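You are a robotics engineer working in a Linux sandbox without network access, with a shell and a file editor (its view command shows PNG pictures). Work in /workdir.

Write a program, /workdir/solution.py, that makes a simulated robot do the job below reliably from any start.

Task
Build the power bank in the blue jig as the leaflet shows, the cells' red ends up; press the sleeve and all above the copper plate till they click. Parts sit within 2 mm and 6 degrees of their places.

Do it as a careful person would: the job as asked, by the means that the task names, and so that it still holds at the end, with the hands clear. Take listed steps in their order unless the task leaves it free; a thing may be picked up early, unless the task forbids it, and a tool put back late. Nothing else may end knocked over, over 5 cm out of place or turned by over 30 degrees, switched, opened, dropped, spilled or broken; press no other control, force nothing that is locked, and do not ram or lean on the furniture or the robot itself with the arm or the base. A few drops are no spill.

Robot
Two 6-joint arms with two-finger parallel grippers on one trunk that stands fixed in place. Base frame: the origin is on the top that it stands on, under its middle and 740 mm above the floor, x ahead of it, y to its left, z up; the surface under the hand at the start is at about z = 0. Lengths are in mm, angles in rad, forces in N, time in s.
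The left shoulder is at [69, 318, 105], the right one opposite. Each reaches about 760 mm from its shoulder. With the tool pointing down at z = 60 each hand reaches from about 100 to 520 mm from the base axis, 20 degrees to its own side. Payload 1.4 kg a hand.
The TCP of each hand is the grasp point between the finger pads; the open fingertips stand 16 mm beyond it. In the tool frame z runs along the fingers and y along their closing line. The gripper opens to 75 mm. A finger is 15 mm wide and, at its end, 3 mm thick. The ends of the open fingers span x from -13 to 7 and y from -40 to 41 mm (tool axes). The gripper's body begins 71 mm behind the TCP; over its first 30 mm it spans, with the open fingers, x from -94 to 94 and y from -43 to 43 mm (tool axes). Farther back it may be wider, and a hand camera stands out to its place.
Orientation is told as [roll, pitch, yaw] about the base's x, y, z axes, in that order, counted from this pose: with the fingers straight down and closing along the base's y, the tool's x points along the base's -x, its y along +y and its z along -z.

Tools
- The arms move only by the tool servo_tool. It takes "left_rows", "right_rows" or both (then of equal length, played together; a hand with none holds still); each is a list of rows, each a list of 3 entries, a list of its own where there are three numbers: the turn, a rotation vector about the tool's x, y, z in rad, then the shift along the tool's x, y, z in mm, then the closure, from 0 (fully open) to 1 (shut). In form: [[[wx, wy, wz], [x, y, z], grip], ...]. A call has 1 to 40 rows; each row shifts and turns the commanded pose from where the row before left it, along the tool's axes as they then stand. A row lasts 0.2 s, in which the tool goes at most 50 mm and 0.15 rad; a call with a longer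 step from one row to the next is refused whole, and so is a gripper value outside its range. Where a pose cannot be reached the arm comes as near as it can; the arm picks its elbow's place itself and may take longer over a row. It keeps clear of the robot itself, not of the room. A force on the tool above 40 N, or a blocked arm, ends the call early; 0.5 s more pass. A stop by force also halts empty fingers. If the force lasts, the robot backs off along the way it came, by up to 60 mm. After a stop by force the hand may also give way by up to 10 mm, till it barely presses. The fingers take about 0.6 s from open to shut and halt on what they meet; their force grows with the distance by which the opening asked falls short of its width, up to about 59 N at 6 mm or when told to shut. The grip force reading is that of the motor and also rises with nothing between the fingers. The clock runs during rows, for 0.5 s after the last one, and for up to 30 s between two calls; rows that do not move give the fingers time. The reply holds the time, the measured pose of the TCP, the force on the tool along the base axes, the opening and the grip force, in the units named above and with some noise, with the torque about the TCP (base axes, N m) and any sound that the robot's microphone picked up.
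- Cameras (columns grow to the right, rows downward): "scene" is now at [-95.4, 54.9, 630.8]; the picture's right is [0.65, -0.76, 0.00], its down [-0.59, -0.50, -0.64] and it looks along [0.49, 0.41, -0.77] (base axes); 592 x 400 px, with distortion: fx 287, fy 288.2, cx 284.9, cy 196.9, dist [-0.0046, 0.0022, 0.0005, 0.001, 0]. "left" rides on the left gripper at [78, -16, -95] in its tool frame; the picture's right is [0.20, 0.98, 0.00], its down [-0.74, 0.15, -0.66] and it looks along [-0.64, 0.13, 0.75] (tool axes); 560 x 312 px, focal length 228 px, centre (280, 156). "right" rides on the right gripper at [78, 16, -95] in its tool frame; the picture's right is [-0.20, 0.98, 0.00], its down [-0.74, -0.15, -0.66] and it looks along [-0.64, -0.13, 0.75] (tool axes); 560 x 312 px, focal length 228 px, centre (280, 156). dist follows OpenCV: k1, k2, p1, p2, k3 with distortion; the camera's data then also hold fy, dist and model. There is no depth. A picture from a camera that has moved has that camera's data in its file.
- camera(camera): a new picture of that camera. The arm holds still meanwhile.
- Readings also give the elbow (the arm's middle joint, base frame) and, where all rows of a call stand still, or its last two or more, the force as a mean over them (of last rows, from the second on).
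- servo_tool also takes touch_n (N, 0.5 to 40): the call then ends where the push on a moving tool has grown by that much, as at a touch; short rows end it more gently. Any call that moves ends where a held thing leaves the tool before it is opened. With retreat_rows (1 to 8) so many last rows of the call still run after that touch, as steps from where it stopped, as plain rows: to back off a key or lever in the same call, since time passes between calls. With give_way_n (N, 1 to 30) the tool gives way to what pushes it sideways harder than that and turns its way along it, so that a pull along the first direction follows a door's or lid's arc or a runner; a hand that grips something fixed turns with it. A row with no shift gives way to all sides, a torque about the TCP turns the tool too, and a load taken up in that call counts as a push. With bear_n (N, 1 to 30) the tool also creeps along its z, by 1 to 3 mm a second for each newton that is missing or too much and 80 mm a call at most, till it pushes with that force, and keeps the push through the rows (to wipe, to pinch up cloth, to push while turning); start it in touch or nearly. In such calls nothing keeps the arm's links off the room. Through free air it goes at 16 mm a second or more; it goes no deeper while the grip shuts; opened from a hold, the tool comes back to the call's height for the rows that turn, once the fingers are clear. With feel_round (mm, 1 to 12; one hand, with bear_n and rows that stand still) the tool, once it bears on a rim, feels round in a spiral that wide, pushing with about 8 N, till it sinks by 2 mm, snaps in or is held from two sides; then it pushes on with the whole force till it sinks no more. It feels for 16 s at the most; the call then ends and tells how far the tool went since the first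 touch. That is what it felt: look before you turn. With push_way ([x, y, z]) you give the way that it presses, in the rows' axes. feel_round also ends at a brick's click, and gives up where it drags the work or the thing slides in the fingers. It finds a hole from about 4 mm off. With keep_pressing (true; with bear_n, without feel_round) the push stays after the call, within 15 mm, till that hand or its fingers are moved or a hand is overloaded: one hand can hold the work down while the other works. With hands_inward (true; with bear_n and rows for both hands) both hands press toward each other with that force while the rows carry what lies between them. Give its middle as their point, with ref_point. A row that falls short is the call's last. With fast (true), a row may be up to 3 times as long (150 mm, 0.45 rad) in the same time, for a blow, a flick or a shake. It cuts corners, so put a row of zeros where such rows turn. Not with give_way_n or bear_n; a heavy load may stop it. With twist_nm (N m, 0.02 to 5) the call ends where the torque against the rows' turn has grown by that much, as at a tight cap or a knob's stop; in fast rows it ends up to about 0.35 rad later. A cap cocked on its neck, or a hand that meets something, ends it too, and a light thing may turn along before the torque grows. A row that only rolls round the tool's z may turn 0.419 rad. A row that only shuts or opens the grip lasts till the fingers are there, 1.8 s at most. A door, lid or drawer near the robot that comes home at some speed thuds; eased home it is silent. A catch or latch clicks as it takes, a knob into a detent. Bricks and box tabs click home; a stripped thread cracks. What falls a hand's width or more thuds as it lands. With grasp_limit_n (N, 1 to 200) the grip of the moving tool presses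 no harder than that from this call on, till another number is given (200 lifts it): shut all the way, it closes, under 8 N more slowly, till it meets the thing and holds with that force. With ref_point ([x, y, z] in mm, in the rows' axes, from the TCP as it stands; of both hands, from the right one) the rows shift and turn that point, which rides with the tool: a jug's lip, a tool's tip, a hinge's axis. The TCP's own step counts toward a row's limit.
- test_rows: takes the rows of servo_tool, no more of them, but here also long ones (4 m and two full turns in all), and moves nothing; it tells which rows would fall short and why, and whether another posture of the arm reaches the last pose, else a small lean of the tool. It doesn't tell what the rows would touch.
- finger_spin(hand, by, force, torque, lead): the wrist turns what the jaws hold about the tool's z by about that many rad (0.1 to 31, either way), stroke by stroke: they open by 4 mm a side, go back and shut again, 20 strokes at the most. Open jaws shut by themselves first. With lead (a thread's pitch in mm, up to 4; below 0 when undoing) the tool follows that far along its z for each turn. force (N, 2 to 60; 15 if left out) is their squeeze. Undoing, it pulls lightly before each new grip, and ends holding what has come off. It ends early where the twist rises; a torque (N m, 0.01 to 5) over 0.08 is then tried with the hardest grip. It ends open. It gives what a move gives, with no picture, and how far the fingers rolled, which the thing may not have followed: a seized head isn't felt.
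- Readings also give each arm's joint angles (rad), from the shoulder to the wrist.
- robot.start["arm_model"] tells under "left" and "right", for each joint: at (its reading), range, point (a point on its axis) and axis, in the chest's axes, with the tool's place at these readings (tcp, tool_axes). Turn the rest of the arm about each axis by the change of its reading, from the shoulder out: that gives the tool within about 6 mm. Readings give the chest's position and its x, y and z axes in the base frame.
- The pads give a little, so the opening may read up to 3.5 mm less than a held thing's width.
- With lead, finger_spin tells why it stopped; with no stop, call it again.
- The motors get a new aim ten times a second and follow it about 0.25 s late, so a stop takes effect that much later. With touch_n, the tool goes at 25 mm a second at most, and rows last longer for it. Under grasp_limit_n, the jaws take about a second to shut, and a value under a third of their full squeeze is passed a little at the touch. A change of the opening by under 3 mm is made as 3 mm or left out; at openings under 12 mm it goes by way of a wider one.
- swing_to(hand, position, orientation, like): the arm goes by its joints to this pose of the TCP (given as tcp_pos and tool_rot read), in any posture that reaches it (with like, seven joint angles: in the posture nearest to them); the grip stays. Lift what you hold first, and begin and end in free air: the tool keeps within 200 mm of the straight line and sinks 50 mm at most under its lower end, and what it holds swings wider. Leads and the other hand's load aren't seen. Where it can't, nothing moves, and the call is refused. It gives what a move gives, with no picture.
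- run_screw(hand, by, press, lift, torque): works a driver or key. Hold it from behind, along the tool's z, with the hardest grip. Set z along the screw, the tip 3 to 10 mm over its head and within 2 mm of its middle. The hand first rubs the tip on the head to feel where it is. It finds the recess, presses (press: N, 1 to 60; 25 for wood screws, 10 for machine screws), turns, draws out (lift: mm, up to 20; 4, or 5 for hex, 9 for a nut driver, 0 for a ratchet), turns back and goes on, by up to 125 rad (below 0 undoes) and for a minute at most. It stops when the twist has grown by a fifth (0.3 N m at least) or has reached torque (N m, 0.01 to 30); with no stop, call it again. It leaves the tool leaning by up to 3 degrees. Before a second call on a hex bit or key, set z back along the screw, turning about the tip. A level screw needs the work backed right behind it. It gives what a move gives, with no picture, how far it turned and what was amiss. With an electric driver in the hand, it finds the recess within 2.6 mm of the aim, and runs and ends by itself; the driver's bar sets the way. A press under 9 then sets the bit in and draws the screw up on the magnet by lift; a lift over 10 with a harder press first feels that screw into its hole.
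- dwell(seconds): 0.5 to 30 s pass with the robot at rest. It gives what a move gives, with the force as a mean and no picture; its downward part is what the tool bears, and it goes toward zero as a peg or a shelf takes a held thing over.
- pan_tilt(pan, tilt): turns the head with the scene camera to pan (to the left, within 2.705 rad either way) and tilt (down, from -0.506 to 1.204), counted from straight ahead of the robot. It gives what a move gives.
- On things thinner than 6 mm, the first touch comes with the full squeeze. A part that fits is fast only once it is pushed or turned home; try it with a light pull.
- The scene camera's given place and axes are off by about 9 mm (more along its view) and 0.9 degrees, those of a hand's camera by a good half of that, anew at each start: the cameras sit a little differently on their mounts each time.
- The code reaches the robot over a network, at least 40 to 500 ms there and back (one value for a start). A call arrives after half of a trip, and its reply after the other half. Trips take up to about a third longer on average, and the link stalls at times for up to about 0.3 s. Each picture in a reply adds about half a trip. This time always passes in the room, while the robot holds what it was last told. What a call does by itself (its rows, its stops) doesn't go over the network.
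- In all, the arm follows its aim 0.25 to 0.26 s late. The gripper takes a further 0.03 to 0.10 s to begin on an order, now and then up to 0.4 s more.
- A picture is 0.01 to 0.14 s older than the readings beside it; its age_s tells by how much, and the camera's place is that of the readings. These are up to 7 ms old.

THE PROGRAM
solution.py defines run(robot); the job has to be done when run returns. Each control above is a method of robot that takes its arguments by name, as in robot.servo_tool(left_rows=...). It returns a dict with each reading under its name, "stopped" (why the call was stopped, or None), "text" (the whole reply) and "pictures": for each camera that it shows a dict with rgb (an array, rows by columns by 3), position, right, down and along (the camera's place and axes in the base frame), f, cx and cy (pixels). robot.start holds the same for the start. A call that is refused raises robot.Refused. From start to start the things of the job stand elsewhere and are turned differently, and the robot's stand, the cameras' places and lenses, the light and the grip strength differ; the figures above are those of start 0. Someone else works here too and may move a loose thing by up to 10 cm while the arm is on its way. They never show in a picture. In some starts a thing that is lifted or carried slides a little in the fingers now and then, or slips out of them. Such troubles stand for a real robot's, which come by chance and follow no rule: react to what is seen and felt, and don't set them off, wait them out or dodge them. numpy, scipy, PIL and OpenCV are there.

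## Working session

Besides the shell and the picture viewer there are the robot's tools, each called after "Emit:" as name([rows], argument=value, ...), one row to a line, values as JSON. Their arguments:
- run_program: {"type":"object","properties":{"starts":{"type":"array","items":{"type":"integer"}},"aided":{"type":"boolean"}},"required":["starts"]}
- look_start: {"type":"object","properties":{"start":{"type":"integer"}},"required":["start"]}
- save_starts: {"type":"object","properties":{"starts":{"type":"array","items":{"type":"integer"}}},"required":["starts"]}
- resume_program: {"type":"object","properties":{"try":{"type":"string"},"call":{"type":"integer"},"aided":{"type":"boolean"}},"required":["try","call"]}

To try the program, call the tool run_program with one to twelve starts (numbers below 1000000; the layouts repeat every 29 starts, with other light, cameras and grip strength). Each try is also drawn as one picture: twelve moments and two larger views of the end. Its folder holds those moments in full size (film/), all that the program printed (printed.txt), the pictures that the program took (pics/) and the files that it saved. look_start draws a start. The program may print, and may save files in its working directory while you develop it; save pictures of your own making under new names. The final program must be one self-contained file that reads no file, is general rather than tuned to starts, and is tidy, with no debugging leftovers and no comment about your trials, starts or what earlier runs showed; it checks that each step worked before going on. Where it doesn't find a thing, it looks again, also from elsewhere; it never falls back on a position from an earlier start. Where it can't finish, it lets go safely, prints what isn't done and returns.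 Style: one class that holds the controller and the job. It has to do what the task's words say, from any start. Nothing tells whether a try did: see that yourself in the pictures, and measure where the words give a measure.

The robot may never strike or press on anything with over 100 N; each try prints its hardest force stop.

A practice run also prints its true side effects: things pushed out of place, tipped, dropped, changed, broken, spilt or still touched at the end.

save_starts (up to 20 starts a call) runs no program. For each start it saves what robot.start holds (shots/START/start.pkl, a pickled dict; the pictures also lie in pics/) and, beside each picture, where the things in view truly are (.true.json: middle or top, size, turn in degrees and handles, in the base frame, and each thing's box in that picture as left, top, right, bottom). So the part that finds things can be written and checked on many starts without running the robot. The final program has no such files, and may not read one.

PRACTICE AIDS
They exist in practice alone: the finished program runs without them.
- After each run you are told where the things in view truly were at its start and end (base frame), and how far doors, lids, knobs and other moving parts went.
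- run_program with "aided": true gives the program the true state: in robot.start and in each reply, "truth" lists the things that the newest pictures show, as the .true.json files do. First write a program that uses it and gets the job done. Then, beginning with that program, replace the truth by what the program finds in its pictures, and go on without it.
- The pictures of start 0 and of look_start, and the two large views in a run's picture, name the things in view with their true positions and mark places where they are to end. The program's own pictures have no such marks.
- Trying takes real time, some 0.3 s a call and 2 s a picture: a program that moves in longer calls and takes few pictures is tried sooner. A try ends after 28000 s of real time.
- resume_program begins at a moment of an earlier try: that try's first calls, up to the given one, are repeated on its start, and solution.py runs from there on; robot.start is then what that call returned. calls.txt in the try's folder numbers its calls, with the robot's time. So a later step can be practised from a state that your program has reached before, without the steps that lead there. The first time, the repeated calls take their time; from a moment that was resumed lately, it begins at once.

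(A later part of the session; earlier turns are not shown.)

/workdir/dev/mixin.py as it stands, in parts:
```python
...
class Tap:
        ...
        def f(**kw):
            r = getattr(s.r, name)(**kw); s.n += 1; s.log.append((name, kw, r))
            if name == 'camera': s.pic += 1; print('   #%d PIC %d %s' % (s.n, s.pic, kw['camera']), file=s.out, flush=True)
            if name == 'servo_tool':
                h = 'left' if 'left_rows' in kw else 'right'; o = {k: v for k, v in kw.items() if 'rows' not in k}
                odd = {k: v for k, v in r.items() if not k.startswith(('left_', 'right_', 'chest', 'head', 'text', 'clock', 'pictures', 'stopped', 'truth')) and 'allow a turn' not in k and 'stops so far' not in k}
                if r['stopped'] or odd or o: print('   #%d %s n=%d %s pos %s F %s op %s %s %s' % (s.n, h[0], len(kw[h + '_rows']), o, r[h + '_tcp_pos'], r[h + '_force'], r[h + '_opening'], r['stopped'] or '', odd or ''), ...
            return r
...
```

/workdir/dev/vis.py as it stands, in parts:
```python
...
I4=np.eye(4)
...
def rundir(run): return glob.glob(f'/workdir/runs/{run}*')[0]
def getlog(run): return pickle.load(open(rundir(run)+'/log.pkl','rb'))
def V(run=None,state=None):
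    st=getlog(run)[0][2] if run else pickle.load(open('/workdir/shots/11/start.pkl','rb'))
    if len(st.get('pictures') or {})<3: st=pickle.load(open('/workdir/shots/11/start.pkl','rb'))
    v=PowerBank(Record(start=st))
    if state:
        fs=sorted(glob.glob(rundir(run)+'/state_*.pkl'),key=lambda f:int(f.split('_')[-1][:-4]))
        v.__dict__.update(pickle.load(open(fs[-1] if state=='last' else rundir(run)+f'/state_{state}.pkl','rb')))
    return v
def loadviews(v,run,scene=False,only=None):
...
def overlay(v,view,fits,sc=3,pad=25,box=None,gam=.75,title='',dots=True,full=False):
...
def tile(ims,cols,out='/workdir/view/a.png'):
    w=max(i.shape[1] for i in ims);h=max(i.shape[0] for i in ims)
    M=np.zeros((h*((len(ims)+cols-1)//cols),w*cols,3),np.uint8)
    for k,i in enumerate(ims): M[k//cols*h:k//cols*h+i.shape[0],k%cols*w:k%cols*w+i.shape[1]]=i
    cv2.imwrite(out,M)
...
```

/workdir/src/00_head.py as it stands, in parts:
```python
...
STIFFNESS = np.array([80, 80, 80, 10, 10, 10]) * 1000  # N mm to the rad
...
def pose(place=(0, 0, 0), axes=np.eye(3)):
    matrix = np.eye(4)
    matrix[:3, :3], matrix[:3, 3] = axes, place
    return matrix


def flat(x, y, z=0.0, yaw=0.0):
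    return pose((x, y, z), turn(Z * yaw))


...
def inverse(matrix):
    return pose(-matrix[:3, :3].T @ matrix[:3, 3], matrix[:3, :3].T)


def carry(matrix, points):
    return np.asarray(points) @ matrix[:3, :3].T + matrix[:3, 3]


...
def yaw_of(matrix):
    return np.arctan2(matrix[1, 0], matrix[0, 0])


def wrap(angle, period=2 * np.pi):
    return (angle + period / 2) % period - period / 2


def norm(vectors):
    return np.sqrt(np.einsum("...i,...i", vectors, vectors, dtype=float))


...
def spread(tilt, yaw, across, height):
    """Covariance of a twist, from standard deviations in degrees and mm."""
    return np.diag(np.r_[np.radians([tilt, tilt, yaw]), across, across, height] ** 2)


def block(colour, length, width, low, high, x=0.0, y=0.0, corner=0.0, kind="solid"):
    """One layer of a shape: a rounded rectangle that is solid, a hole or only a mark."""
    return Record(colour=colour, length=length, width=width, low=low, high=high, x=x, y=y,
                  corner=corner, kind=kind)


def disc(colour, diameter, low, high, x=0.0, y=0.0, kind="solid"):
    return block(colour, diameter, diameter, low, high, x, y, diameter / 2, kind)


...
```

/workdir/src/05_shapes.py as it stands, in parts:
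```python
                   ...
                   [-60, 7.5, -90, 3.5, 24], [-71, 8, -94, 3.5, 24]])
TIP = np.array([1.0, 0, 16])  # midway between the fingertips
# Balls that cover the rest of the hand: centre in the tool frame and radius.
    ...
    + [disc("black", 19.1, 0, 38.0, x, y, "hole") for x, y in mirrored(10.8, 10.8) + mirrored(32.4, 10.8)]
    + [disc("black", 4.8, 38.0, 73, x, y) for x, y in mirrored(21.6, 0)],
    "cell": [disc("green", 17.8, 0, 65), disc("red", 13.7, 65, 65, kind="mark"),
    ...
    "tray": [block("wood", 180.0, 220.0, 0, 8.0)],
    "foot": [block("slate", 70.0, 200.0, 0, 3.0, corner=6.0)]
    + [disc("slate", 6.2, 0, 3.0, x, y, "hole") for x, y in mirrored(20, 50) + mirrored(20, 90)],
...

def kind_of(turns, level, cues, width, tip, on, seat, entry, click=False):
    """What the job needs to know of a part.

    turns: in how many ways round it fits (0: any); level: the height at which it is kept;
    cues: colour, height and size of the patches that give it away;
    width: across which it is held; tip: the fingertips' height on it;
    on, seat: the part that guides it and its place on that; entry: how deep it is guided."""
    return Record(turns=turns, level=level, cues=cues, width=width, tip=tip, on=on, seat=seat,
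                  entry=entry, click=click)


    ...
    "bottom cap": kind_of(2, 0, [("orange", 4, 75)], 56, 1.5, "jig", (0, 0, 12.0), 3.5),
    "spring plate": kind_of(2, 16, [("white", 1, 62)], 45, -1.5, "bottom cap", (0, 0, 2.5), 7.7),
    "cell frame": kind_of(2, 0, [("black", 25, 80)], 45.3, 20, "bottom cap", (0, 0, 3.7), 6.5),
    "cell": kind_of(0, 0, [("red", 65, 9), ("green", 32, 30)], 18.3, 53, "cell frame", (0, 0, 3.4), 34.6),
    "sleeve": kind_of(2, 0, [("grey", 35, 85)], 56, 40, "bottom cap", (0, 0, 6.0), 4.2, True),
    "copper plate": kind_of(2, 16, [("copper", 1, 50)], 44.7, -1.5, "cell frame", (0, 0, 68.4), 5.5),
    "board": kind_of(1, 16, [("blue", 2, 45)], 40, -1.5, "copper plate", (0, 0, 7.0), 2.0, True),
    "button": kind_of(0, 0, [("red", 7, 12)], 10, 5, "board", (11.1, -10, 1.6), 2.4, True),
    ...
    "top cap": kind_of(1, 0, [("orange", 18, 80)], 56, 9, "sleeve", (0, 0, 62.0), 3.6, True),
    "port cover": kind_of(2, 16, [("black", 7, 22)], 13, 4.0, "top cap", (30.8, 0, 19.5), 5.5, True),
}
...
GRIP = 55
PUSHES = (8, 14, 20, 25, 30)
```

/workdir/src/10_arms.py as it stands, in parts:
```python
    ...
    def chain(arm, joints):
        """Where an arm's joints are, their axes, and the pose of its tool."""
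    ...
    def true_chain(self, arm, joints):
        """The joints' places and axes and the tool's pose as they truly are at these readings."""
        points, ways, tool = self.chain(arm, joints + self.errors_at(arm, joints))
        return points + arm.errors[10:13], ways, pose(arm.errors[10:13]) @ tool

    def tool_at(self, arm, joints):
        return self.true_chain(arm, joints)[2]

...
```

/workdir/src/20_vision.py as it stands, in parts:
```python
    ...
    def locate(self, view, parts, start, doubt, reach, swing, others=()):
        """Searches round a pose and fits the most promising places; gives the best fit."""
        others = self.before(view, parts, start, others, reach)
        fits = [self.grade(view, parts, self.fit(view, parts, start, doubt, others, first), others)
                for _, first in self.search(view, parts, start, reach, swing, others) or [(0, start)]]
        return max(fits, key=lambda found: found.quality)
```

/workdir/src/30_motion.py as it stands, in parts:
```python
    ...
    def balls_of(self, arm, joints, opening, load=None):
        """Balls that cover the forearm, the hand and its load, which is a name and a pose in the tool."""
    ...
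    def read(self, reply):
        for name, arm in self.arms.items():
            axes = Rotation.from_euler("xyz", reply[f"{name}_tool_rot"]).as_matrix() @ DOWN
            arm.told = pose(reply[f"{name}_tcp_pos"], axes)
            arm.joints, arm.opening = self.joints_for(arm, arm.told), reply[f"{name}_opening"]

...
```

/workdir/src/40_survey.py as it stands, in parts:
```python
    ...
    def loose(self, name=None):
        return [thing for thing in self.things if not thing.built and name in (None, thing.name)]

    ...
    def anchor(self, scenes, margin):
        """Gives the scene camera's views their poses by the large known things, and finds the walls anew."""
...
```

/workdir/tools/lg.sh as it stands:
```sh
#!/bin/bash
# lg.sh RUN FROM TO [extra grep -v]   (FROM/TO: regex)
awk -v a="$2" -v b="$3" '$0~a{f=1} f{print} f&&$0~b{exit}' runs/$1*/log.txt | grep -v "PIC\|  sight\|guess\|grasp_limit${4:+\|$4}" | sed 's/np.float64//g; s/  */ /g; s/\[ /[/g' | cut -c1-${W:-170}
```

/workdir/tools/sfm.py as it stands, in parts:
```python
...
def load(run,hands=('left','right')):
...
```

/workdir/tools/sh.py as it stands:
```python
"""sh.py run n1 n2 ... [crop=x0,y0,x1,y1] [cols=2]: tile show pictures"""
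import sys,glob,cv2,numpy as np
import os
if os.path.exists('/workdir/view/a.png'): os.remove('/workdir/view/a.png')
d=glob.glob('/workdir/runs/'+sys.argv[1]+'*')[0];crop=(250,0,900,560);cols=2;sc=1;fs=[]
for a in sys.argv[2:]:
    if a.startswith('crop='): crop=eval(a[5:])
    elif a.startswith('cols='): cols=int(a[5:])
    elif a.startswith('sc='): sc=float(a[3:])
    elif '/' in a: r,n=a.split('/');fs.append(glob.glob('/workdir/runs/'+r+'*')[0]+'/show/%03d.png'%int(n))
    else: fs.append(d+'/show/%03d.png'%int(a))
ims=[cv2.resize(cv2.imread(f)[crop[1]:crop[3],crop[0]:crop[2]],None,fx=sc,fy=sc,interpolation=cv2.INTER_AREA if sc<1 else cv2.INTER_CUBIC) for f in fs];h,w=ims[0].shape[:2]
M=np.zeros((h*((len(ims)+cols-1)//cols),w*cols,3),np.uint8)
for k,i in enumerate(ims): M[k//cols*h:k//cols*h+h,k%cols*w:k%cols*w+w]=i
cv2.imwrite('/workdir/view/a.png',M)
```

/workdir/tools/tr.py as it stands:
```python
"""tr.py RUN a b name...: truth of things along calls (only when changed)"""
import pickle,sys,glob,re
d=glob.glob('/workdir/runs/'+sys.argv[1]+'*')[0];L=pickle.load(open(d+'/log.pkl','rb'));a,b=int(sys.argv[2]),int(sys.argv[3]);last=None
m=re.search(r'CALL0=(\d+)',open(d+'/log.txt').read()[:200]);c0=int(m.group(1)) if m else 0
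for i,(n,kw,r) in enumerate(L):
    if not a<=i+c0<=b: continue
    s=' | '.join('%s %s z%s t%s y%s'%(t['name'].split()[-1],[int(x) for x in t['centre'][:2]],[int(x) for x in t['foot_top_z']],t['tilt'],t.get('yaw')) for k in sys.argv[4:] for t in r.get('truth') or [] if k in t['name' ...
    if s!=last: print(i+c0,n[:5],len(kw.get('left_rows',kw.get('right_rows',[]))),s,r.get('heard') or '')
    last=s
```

```bash
cd /workdir; python tools/tr.py 018_start29 440 526 button | head -40; python - <<'E'
import pickle
L=pickle.load(open('/workdir/runs/018_start29/log.pkl','rb'))
for i in list(range(440,449))+list(range(465,470)):
    n,kw,r=L[i]
    if n=='servo_tool': print(i,len(kw['left_rows']),r['left_tcp_pos'],r['left_tool_rot'],r['left_force'],r['left_moment'],r['left_joint angles'])
E
python tools/sh.py 018_start29 444 466 475 484 crop=250,0,900,500
```

```text
440 servo 1  
452 camer 0 cap [115,164] z[0,10] t90 y-119 
453 servo 6 cap [66,122] z[-2,12] t90 y79 
487 servo 1 cap [66,121] z[-2,12] t90 y79 
488 servo 9 cap [64,117] z[81,94] t90 y79 
489 servo 5 cap [62,121] z[81,95] t90 y78 
491 servo 1 cap [62,121] z[-2,12] t90 y78 
502 servo 1 cap [61,118] z[0,14] t90 y79 
503 servo 10 cap [59,115] z[82,96] t90 y79 
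504 servo 5 cap [60,121] z[84,98] t90 y79 
506 servo 1 cap [51,122] z[-2,12] t90 y79 thud
517 servo 1 cap [51,120] z[0,14] t90 y80 
518 servo 10 cap [49,117] z[83,97] t90 y81 
519 servo 16 cap [162,308] z[87,106] t152 y31 
521 servo 11 cap [164,309] z[54,73] t142 y34 
523 servo 1 cap [155,313] z[-2,12] t91 y61 
524 servo 6 cap [155,313] z[-2,12] t90 y61 
440 1 [258.1, 419.2, 129.3] [-0.02, -0.044, 1.642] [-0.3, -0.7, -0.2] [0.02, -0.01, 0.0] [-0.681, -0.106, 0.0, 1.902, 1.304, 1.595, 0.96]
441 21 [114.4, 160.9, 98.5] [-0.009, 0.569, -0.49] [-0.1, -0.3, -1.5] [-0.14, -0.02, 0.02] [0.869, 0.15, 0.0, 2.014, 1.51, 1.361, 0.325]
443 8 [114.3, 157.4, 34.2] [0.075, 0.672, -0.44] [-0.2, 0.6, 0.7] [0.0, 0.02, 0.06] [0.887, 0.386, 0.0, 2.082, 1.323, 1.37, 0.353]
445 2 [114.9, 157.9, 20.9] [0.072, 0.663, -0.452] [0.0, 0.3, 1.9] [0.02, 0.01, 0.05] [0.888, 0.412, 0.0, 2.101, 1.269, 1.375, 0.346]
446 3 [114.5, 158.0, 18.5] [0.079, 0.675, -0.445] [-2.7, 4.3, 5.4] [-0.47, -0.51, 0.04] [0.888, 0.429, 0.0, 2.1, 1.267, 1.374, 0.347]
447 1 [114.7, 158.1, 18.5] [0.078, 0.674, -0.445] [-0.4, 1.4, 6.8] [-0.48, -0.52, 0.06] [0.887, 0.428, 0.0, 2.1, 1.267, 1.374, 0.347]
448 10 [113.8, 162.3, 97.8] [-0.042, 0.555, -0.516] [0.5, -2.6, -0.4] [0.0, -0.02, 0.02] [0.862, 0.131, 0.0, 2.032, 1.496, 1.353, 0.298]
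465 6 [65.8, 116.8, 32.4] [0.061, 0.662, -0.133] [-0.8, 0.1, 2.3] [0.1, 0.03, 0.05] [0.986, 0.283, 0.0, 2.206, 1.171, 1.136, 0.716]
467 2 [66.6, 116.0, 18.6] [0.063, 0.663, -0.129] [2.0, -2.9, -0.5] [0.1, -0.01, -0.1] [0.983, 0.325, 0.0, 2.222, 1.117, 1.134, 0.714]
468 3 [67.3, 116.5, 17.8] [0.056, 0.665, -0.133] [-1.5, -0.6, 7.1] [-0.26, -0.72, 0.01] [0.977, 0.325, 0.0, 2.224, 1.114, 1.133, 0.707]
469 1 [67.3, 116.5, 17.9] [0.056, 0.665, -0.133] [-0.3, 0.1, 7.7] [-0.25, -0.74, 0.05] [0.977, 0.325, 0.0, 2.224, 1.114, 1.133, 0.707]
```

View /workdir/view/a.png

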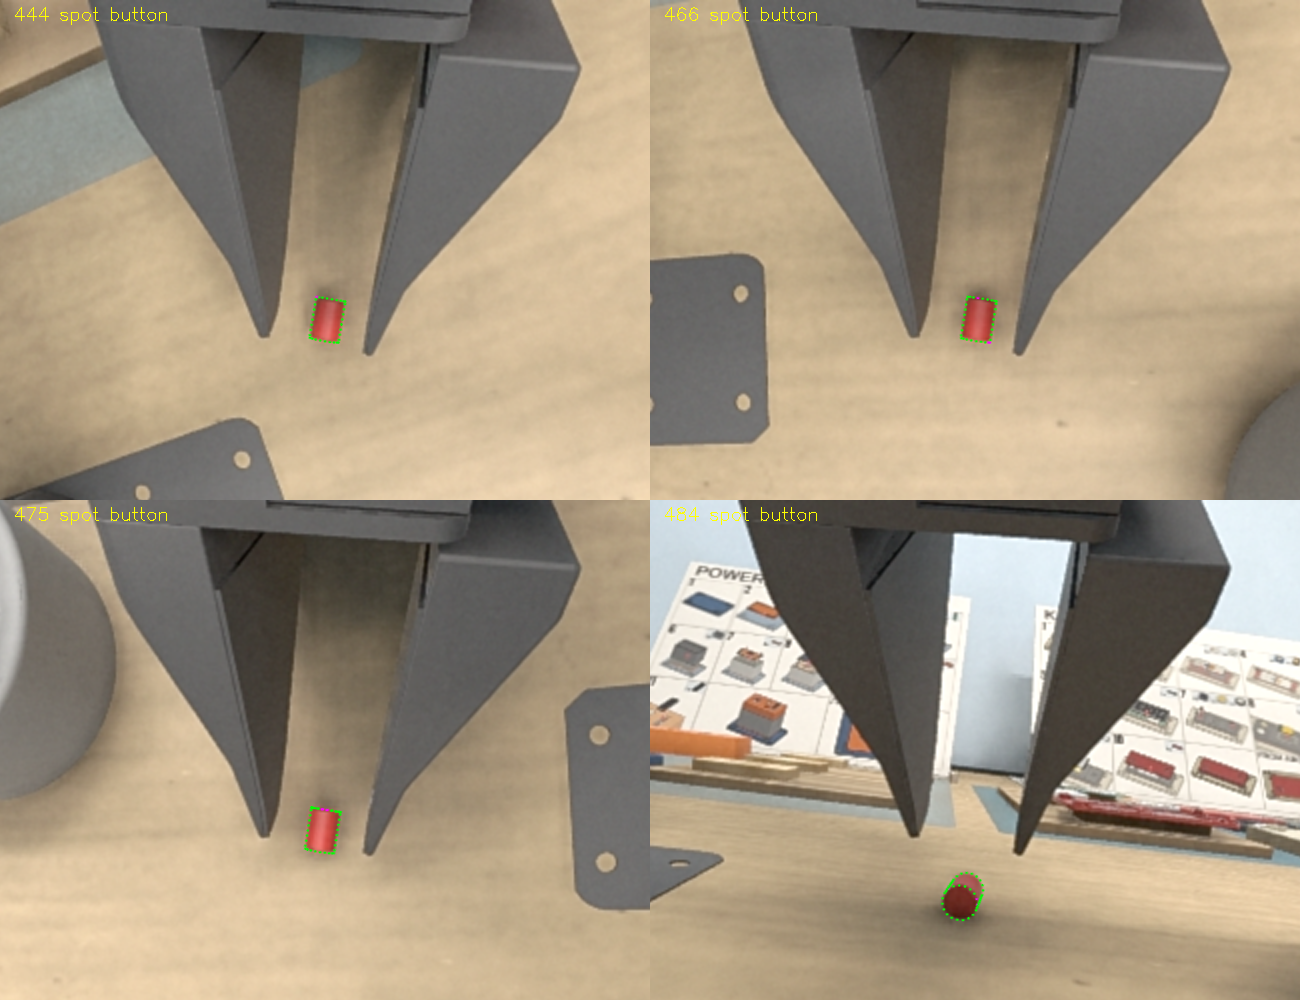

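```bash
cd /workdir; cat > /tmp/t.py <<'E'
exec(open('/workdir/dev/vis.py').read())
v=V('018_start29','439');L=getlog('018_start29');arm=v.arms['left']
def J(i):
    v.read(L[i][2]);return arm.joints.copy()
for i in (447,469,478,486,501,516):
    if L[i][0]!='servo_tool': continue
    j=J(i);T=v.tool_at(arm,j);b=v.balls_of(arm,j,arm.opening);k=(b[:,2]-b[:,3]).argsort()
    heel=carry(T,[(-94,30,-47),(-94,-30,-47),(94,0,-71),(1,0,16)])[:,2]
    F=np.array(L[i][2]['left_force']);M=np.array(L[i][2]['left_moment'])
    print(i,'tcp',T[:3,3],'tilt',np.degrees(np.arccos(-T[2,2])).round(1),'heel,cam,tip z',heel,F,M)
for i in (521,533,542):
    j=J(i);p,w,T=v.chain(arm,j);arm.errors0=arm.errors;arm.errors=np.zeros(19);b=v.balls_of(arm,j,arm.opening);arm.errors=arm.errors0
    rad=norm(b[:,:2]-arm.base[:2])-b[:,3];k=rad.argmin()
    print(i,j,'min radial',rad[k].round(),b[k],inverse(T)[:3]@np.r_[b[k,:3],1])
    for key,val in L[i][2].items():
        if 'reach' in key: print(val[:260])
for i in (287,):
    j=J(i);p,w,T=v.true_chain(arm,j);Jm=np.cross(w,carry(T,(0,0,50))-p);C=Jm.T@np.diag(1/STIFFNESS)@Jm;print(C)
E
python /tmp/t.py
```

```text
447 tcp [122.01 158.52  24.16] tilt 40.4 heel,cam,tip z [ -0.99  -1.06 139.17  12.64] [-0.4  1.4  6.8] [-0.48 -0.52  0.06]
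469 tcp [ 74.64 118.02  24.08] tilt 40.1 heel,cam,tip z [ -0.58  -0.52 138.95  12.49] [-0.3  0.1  7.7] [-0.25 -0.74  0.05]
478 tcp [ 54.17 121.12  27.04] tilt 40.1 heel,cam,tip z [  2.48   2.36 141.91  15.45] [ 1.   2.8 13.6] [ 0.19  1.62 -0.18]
486 tcp [ 57.92 121.46  21.79] tilt 40.1 heel,cam,tip z [118.28 118.27  15.61   8.91] [-0.5  0.1  3.1] [0.03 0.1  0.  ]
501 tcp [ 56.39 119.45  21.56] tilt 40.1 heel,cam,tip z [117.98 118.14  15.33   8.68] [-0.5  0.3  5.6] [ 0.03  0.1  -0.03]
516 tcp [ 47.38 121.42  22.3 ] tilt 32.8 heel,cam,tip z [112.84 112.65  31.03   8.31] [-1.  -1.   5.2] [0.03 0.11 0.  ]
521 [ 0.23 -0.2   2.31  1.3   1.7  -0.22] min radial -29.0 [ 75.52 296.39 348.72  45.  ] [ 155.15  -33.69 -245.24]
row 8 (row 8: the arm would meet the robot's body; short by 7.0 mm and 0.0 rad)
533 [ 0.24 -0.09  2.32  1.23  1.71 -0.17] min radial -42.0 [ 57.53 300.6  368.04  45.  ] [ 205.57  -29.08 -265.74]
row 2 (row 2: the arm would meet the robot's body; short by 5.0 mm and 0.0 rad)
542 [ 0.25 -0.25  2.31  1.21  1.75 -0.14] min radial -41.0 [ 63.87 298.99 348.18  45.  ] [ 156.88  -10.47 -262.2 ]
row 2 (row 2: the arm would meet the robot's body; short by 3.0 mm and 0.0 rad)
[[9.24 1.91 1.43]
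 [1.91 6.49 1.16]
 [1.43 1.16 1.49]]
```

```bash
cd /workdir; ls runs/018_start32/pics | head -5; ls shots | tr '\n' ' '; python - <<'E'
import cv2,glob,numpy as np
ims=[]
for r in ('018_start32','011_start35','010_start40'):
    fs=sorted(glob.glob(f'/workdir/runs/{r}/pics/*scene*.png'))
    print(r,[f.split('/')[-1] for f in fs])
    ims.append(np.hstack([cv2.imread(f) for f in fs[-2:]]))
cv2.imwrite('/workdir/view/a.png',np.vstack(ims))
E
```

```text
000_left.json
000_left.png
000_right.json
000_right.png
000_scene.json
0 1 10 11 12 13 14 15 16 17 18 19 2 20 21 22 23 24 25 26 27 28 3 4 5 6 7 8 9 018_start32 ['000_scene.png', '007_scene.png', '009_scene.png']
011_start35 ['000_scene.png', '005_scene.png', '007_scene.png']
010_start40 ['000_scene.png', '006_scene.png', '008_scene.png']
```

View /workdir/view/a.png

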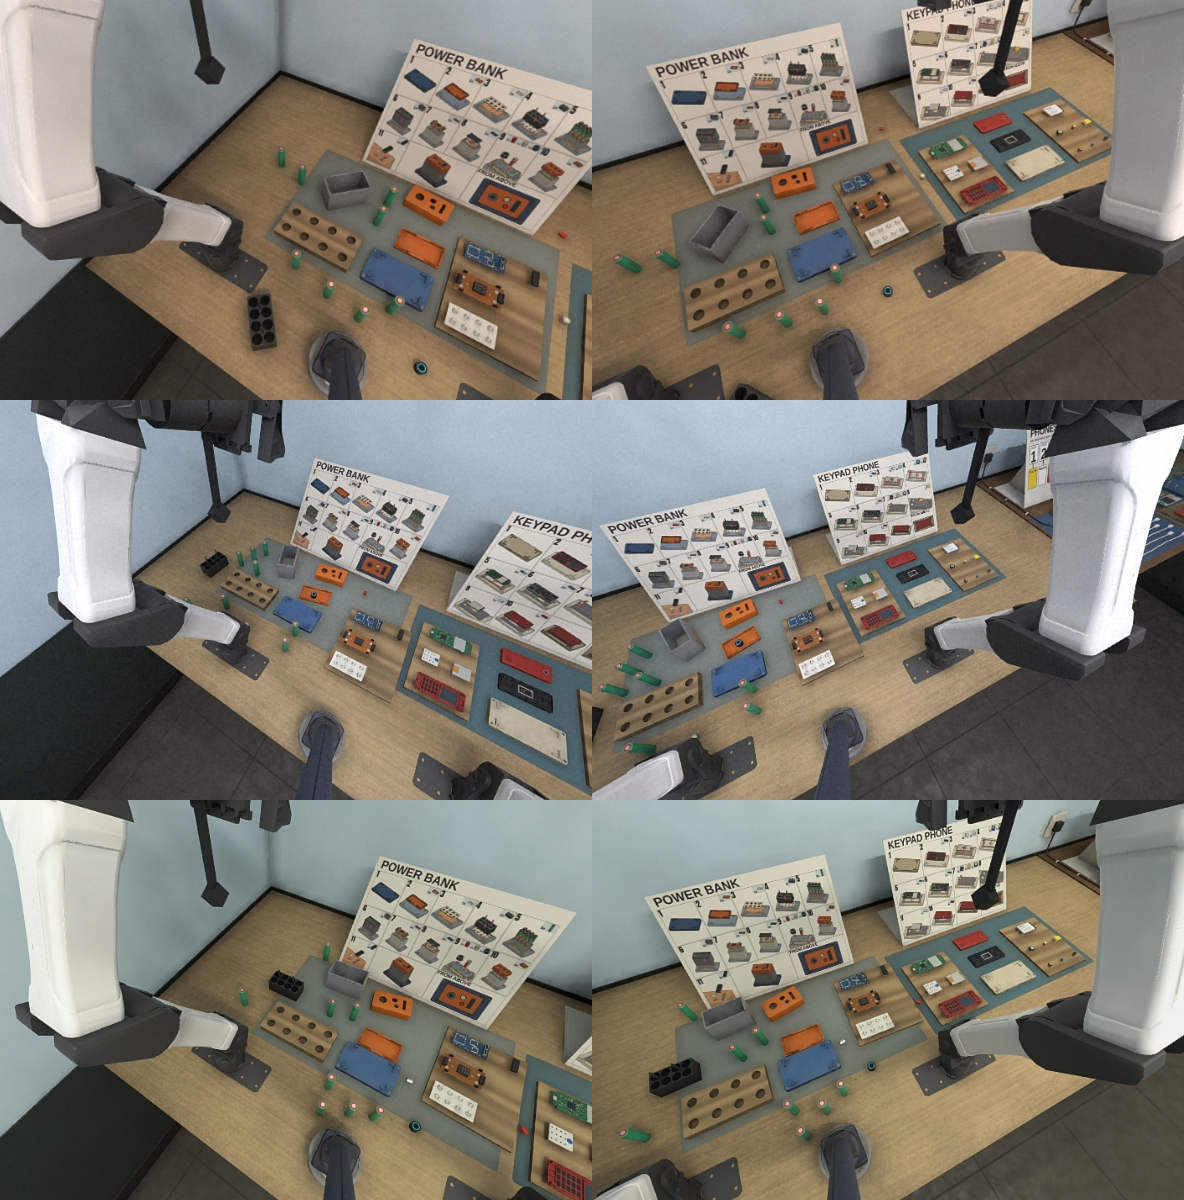

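```bash
cd /workdir; cat > /tmp/t.py <<'E'
import json,glob,numpy as np
for s in range(29):
    T={}
    for f in glob.glob(f'/workdir/shots/{s}/pics/*.true.json'):
        j=json.load(open(f));j=j if isinstance(j,list) else j.get('things',j)
        for t in j: T.setdefault(t['name'],t)
    g=lambda n:(T[n].get('centre') or T[n].get('top'))[:2]+[T[n].get('yaw')] if n in T else None
    print(s,*[str(g(n)).replace('.0','').replace(' ','') for n in ('circuit parts rest','housing parts rest','copper contact plate','button cap')],T.get('button cap',{}).get('tilt'))
E
python /tmp/t.py
```

```text
0 None None [349,267,-92] [115,164,-119] 90
1 None None [318,-90,-90] [492,-176,-102] 90
2 None None [319,-175,-84] [465,-150,-135] 90
3 None None [269,-187,-88] None None
4 None None [362,25,-90] [151,-36,178] 90
5 None None [329,-180,-94] None None
6 None None [262,13,-89] None None
7 None None [268,-240,-90] None None
8 None None [372,-171,-101] None None
9 None None [328,-215,-78] None None
10 None None [253,-261,-97] [190,-164,29] 90
11 None None [308,-176,-92] None None
12 None None [345,-147,-84] None None
13 None None [317,-199,-86] None None
14 None None [318,60,-90] None None
15 None None [337,-119,-91] [158,-112,74] 90
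16 None None [318,-140,-90] None None
17 None None [390,-138,-89] None None
18 None None [369,-252,-111] None None
19 None None [347,-41,-90] None None
20 None None [206,-27,-94] [159,62,42] 90
21 None None [310,-98,-89] None None
22 None None [305,-43,-97] [493,19,97] 90
23 None None [319,-238,-91] None None
24 None None [369,-101,-98] None None
25 None None [259,-317,-84] None None
26 None None [308,-287,-90] [166,-166,72] 90
27 None None [309,-130,-91] None None
28 None None [283,-128,-89] None None
```

```bash
cd /workdir; for s in 29 32; do grep -A1 "^  check" runs/018_start$s/log.txt | grep "check\|MARK" | awk '/check/{if(!a)a=$0} /MARK/{print $5,$6,a; a=""}' | sed 's/  */ /g; s/\[ /[/' ; done; W=120 tools/lg.sh 018_start29 "PLAN copper" "built board" "spot\|press\|rub\|MARK" | head -30; cat tools/eba.py | head -30
```

```text
bottom cap check 0.63 0.61 686 [-0.69 0.78 0.37 0.43 -0.36 0.34]
spring plate check 0.59 0.46 304 [0.07 -0.34 0.26 0.17 -0.37 1.31]
cell frame check 0.74 0.74 619 [0.05 -0.03 0.35 -1.07 0.1 0.48]
cell cpu check 0.7 0.7 114 [0.62 -0.68 -0.04 -0.1 -0.73 1.23]
cell cpu check 0.62 0.62 114 [0.35 -1.08 0.07 -1.26 0.29 1.94]
cell cpu check 0.61 0.61 113 [1.53 0.5 -0.16 0.88 -1. 2.32]
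cell cpu check 0.57 0.57 115 [1.04 -0.36 0.02 -0.99 -0.66 2.26]
cell cpu check 0.69 0.69 116 [2.08 -0.9 0.26 1.46 -0.79 2.34]
cell cpu check 0.6 0.6 115 [0.45 -1.49 -0.56 -1.31 -0.24 2.2 ]
cell cpu check 0.67 0.62 101 [-0.73 0.06 -0.24 -1.23 -0.23 1.88]
cell cpu check 0.47 0.38 116 [1.46 -1.96 -0.38 -0.58 0.07 2.75]
sleeve cpu check 0.41 0.38 595 [0.66 1.35 -0.23 1.94 0.74 5.02]
copper plate check 0.67 0.66 512 [-0.26 0.12 -0.33 -0.74 -1.57 1.28]
board cpu check 0.66 0.16 499 [-0.88 0.04 0.19 -0.01 -0.35 1.67]
bottom cap check 0.63 0.62 657 [-0.63 0.13 -0.17 0.52 -0.09 -0.02]
spring plate check 0.63 0.53 280 [-0.26 0.49 0.07 -0.17 0.58 0.65]
cell frame check 0.71 0.69 635 [-0.35 1.16 0.2 1.43 -0.48 1.11]
cell cpu check 0.68 0.68 115 [1.21 -0.51 0.02 -0.17 -0.52 1.67]
cell cpu check 0.72 0.67 100 [0.61 1.34 0.08 0.35 -0.32 1.92]
cell cpu check 0.68 0.68 114 [1.28 0.28 0.35 0.6 -1.26 2.91]
cell cpu check 0.6 0.6 115 [1.39 -0.59 -0.09 -0.85 -0.58 2.1 ]
cell cpu check 0.52 0.52 114 [1.54 -0.43 0.09 0.03 -0.55 1.24]
cell cpu check 0.61 0.49 98 [-2.43 0.1 0.14 -1.07 0.03 2.74]
cell cpu check 0.56 0.53 85 [-1.31 -0.24 0.12 0.13 0.31 2.05]
cell cpu check 0.53 0.53 115 [0.57 -0.01 -0.15 -0.63 -0.44 1.51]
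sleeve cpu check 0.36 0.3 595 [-2.41 2.33 0.55 0.45 -0.63 6.49]
copper plate check 0.69 0.68 469 [-0.44 -0.08 0.29 0.54 -0.51 1. ]
board cpu check 0.61 0.48 494 [0.15 1.08 0.06 0.8 0.14 -0.22]
PLAN copper plate left 6.15 [350.07 266.7 16.4 ] [0. 0. -1.] 61.7
 at grasp [1.07 0.33 0.67] [-0.09 0.27 -0.29 -0.13 -0.04 0.21]
 load copper plate 0.67 0.65 454 [0.2 0.1 -0.04 -0.9 0.29 -0.38] wide 0.65 [0.19 0.11 -0.05 -0.9 0.29 -0.39]
 stack 0.19 721 [0.01 -0. 0.05 1.13 0.86 0.28] 0.18 545 [-0.02 0.01 0. 0.53 0.11 0.03]
 load copper plate 0.69 0.68 454 [0.19 0.14 -0.04 -0.86 0.29 -0.4 ] wide 0.68 [0.19 0.15 -0.04 -0.85 0.28 -0.43]
 stack 0.17 654 [-0.01 0.02 0.02 1.24 0.32 0.18] 0.15 488 [-0. 0.01 0.58 1.2 -0.05 0.05]
 down 1.0 [-0.04 0.59 -0.16 -3.37 -1.35 1.92]
 stack 0.22 1208 [-0.14 0.04 0.13 0.65 -1.16 0.18] 0.21 941 [-0.02 0.03 0.09 0.6 0.11 0.14]
 check 0.67 0.66 512 [-0.26 0.12 -0.33 -0.74 -1.57 1.28]
 check 0.67 0.65 511 [-0.35 0.22 -0.32 -0.73 -1.65 1.44]
PLAN board left 6.7 [428.1 264.2 16.17] [0. 0. -1.] 57
 at grasp [-0.24 -0.2 0.59] [-0.11 0.1 -0.14 0.02 0.15 0.14]
 load board 0.64 0.1 467 [0.05 0.26 -0.15 -0.36 0.51 -0.26] wide 0.1 [0.06 0.27 -0.15 -0.33 0.5 -0.31]
 stack 0.38 761 [0.17 -0.12 0.03 0.81 0.09 0.21] 0.33 600 [0.03 -0.07 -0.23 0.33 0.02 0.05]
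 load board 0.61 0.09 467 [0.02 0.1 -0.08 -0.43 0.54 -0.18] wide 0.09 [0.02 0.17 -0.09 -0.4 0.54 -0.23]
 stack 0.36 764 [0.18 -0.07 -0.07 0.89 -0.81 0.16] 0.3 599 [0.05 -0.01 0. 0.46 0.02 0.1 ]
 down 0.0 [-0.04 -0.37 0.23 0.48 0.65 2.1 ]
 #393 l n=3 {} pos [260.9, 420.7, 102.3] F [1.2, 0.7, 16.0] op 38.9 {'heard': 'snap'}
 load board 0.6 0.11 466 [-0.12 0.57 -0.1 -0.08 0.54 -0.54] wide 0.1 [-0.15 1.06 -0.1 0.26 0.49 -0.9 ]
 stack 0.35 723 [0.08 0.13 0.28 0.95 -0.31 0.36] 0.34 533 [0.04 0.02 0.23 0.2 0.03 0.18]
 down 0.0 [-0.15 -0.03 -0.03 -0.24 -0.41 0.79]
 load board 0.59 0.09 468 [-0.11 0.63 -0.13 -0.05 0.52 -0.58] wide 0.09 [-0.15 1.02 -0.14 0.39 0.44 -1.15]
 stack 0.34 727 [-0.16 0.06 0.08 0.25 -0.57 0.39] 0.33 521 [-0.01 0.03 0.28 0.55 0.04 0.33]
 down 0.0 [-0.17 -0.42 -0.03 -0.04 -0.76 0.54]
 stack 0.35 1032 [0.07 0.23 0.23 0.91 0.54 0.22] 0.39 778 [0.01 0.03 -0.06 0.17 0.06 0.08]
 check 0.66 0.16 499 [-0.88 0.04 0.19 -0.01 -0.35 1.67]
 check 0.66 0.16 501 [-0.89 0.06 0.19 0. -0.4 1.75]
"""edge bundle adjustment: eba.py data.pkl [write] [truth] [extra]"""
exec(open('/workdir/dev/vis.py').read())
import re,scipy.sparse as sp
runs,errs,things,pairs=pickle.load(open(sys.argv[1],'rb'))[:4];opt=sys.argv[2:]
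text=open('/workdir/src/05_shapes.py').read();head,body=text.split('SHAPES = {\n');body,tail=body.split('\n}\n')
chunks=re.split(r'(?m)^(?=    "[a-z ]+": )',body)[1:];C={};P=[];val=[]
only=[o[5:].split(',') for o in opt if o.startswith('only=')]
for c in chunks:
    name=c.split('"')[1]
    if not any(t.name==name for t in things) or (only and name not in only[0]): C[name]=c;continue
    def sub(m):
        k=(name,m.group(0))
        if k not in P: P.append(k);val.append(float(m.group(0)))
        return '_p[%d]'%P.index(k)
    C[name]=re.sub(r'\d+\.\d+',sub,c)
val=np.array(val);val0=val.copy()
def layers(name,val): return eval('{'+C[name]+'}',dict(globals(),_p=val))[name]
def vec(L): return np.array([[k.length,k.width,k.low,k.high,k.x,k.y,k.corner] for k in L],float)
D={n:np.array([vec(layers(n,val+np.eye(len(val))[i]))-vec(layers(n,val)) for i in range(len(val))]) for n in C}
v=V();W={w.name:w for r in runs for w in loadviews(v,r)}
for h in errs: v.arms[h].errors=errs[h]
if 'repair' in opt:
    new=[];v.sightings=[]
    for n,w in W.items():
        v.place_view(w);v.mask_fingers(w)
        for k,t in enumerate(things):
            c=carry(t.pose,Z*5);d=norm(c-w.pose[:3,3]);px=v.project(w,c)
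            if d>260 or not(0<px[0]<560 and 0<px[1]<330) or (c-w.pose[:3,3])@w.pose[:3,2]<40 or getattr(t,'run',n[:3])!=n[:3]: continue
            if t.name in('cell','sleeve','board') and n[:3]=='006' and int(n[4:7])>(80 if t.name=='board' else 23): continue
            f=v.fit(w,[(t.name,I4)],t.pose,spread(.3,.5,1.5,1),[(o.name,o.pose) for o in things if o is not t and getattr(o,'run',n[:3])==n[:3]])
```

```bash
cd /workdir; python - <<'E'
import re
p='src/05_shapes.py';s=open(p).read()
s=s.replace('''    "foot": [block("slate"''','''    "next tray": [block("wood", 150.0, 220.0, 0, 8.0)],
    "foot": [block("slate"''')
s=s.replace('TIP = np.array([1.0, 0, 16])  # midway between the fingertips','HEEL = (-94, -46)  # back x and z of a finger\'s carriage\nTIP = np.array([1.0, 0, 17])  # midway between the fingertips')
s=s.replace('disc("black", 4.8, 38.0, 73, x, y)','disc("black", 4.8, 38.0, 74, x, y)')
s=s.replace('45, -1.5, "bottom cap", (0, 0, 2.5), 7.7)','45, -1.2, "bottom cap", (0, 0, 2.6), 7.6)')
s=s.replace('(0, 0, 3.4), 34.6)','(0, 0, 4.0), 34.0)')
s=s.replace('(0, 0, 68.4), 5.5)','(0, 0, 69.4), 5.6)')
s=s.replace('40, -1.5, "copper plate", (0, 0, 7.0), 2.0, True)','40, -2.5, "copper plate", (0, 0, 7.0), 2.4, True)')
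s=s.replace('13, 4.0, "top cap"','13, 4.3, "top cap"')
s=s.replace('PUSHES = (8, 14, 20, 25, 30)','LIGHT = 2.5  # the force with which a part is rubbed on its seat\nPUSHES = (7, 13, 19, 24, 28, 31, 33, 33)')
s=s.replace('\n\n\n\ndef kind_of','\n\n\ndef kind_of')
open(p,'w').write(s)
E
cat > /tmp/t.py <<'E'
exec(open('/workdir/dev/vis.py').read())
ims=[]
for run in ('018_start29','018_start31','018_start32','010_start40','011_start35','011_start47','011_start48','011_start54'):
    fs=sorted(glob.glob(rundir(run)+'/state_*.pkl'),key=lambda f:int(f.split('_')[-1][:-4]))
    try:
        v=V(run,fs[0].split('_')[-1][:-4])
        scenes=[w for w in loadviews(v,run,True,[1,2]) if w.camera=='scene'];v.anchor(scenes,3)
    except Exception as e: print(run,e);continue
    T={t['name']:t for n,k,r in getlog(run) for t in r.get('truth') or []}
    plate=v.loose('copper plate')[0];yaw=wrap(yaw_of(plate.pose)+np.pi/2,np.pi)-np.pi/2;own=flat(*plate.pose[:2,3],0,yaw)@flat(35,0)
    t=time.time()
    fs=[(v.locate(w,[('next tray',I4)],flat(own[0,3],own[1,3]-240,0,-np.pi/2),spread(.3,20,50,.5),85,.35),w) for w in scenes]
    f,w=max(fs,key=lambda a:a[0].score*a[0].share)
    print(run,own[:2,3],np.degrees(yaw).round(),[T.get(n,{}).get(k) for n in('circuit parts rest','housing parts rest') for k in('centre','yaw')],f.pose[:2,3],np.degrees(yaw_of(f.pose)).round(),round(f.score,2),round(f.share,2),round(time.time()-t,1))
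    ims.append(overlay(v,w,[f],box=(320,260),title=run))
tile(ims,4)
E
python /tmp/t.py
```

```text
018_start29 [348.9  231.78] -92.0 [[348.0, 232.0, 8.0], -92.0, [320.0, -5.0, 8.0], -90.0] [319.37  -5.72] -90.0 0.73 1.0 0.3
018_start31 [ 325.73 -208.23] -84.0 [None, None, None, None] [ 264.33 -407.39] -90.0 0.41 1.0 0.2
018_start32 [ 271.16 -223.24] -88.0 [None, None, None, None] [ 269.98 -456.45] -90.0 0.66 1.0 0.2Traceback (most recent call last):
  File "/tmp/t.py", line 10, in <module>
    plate=v.loose('copper plate')[0];yaw=wrap(yaw_of(plate.pose)+np.pi/2,np.pi)-np.pi/2;own=flat(*plate.pose[:2,3],0,yaw)@flat(35,0)
          ~~~~~~~~~~~~~~~~~~~~~~~^^^
IndexError: list index out of range
```

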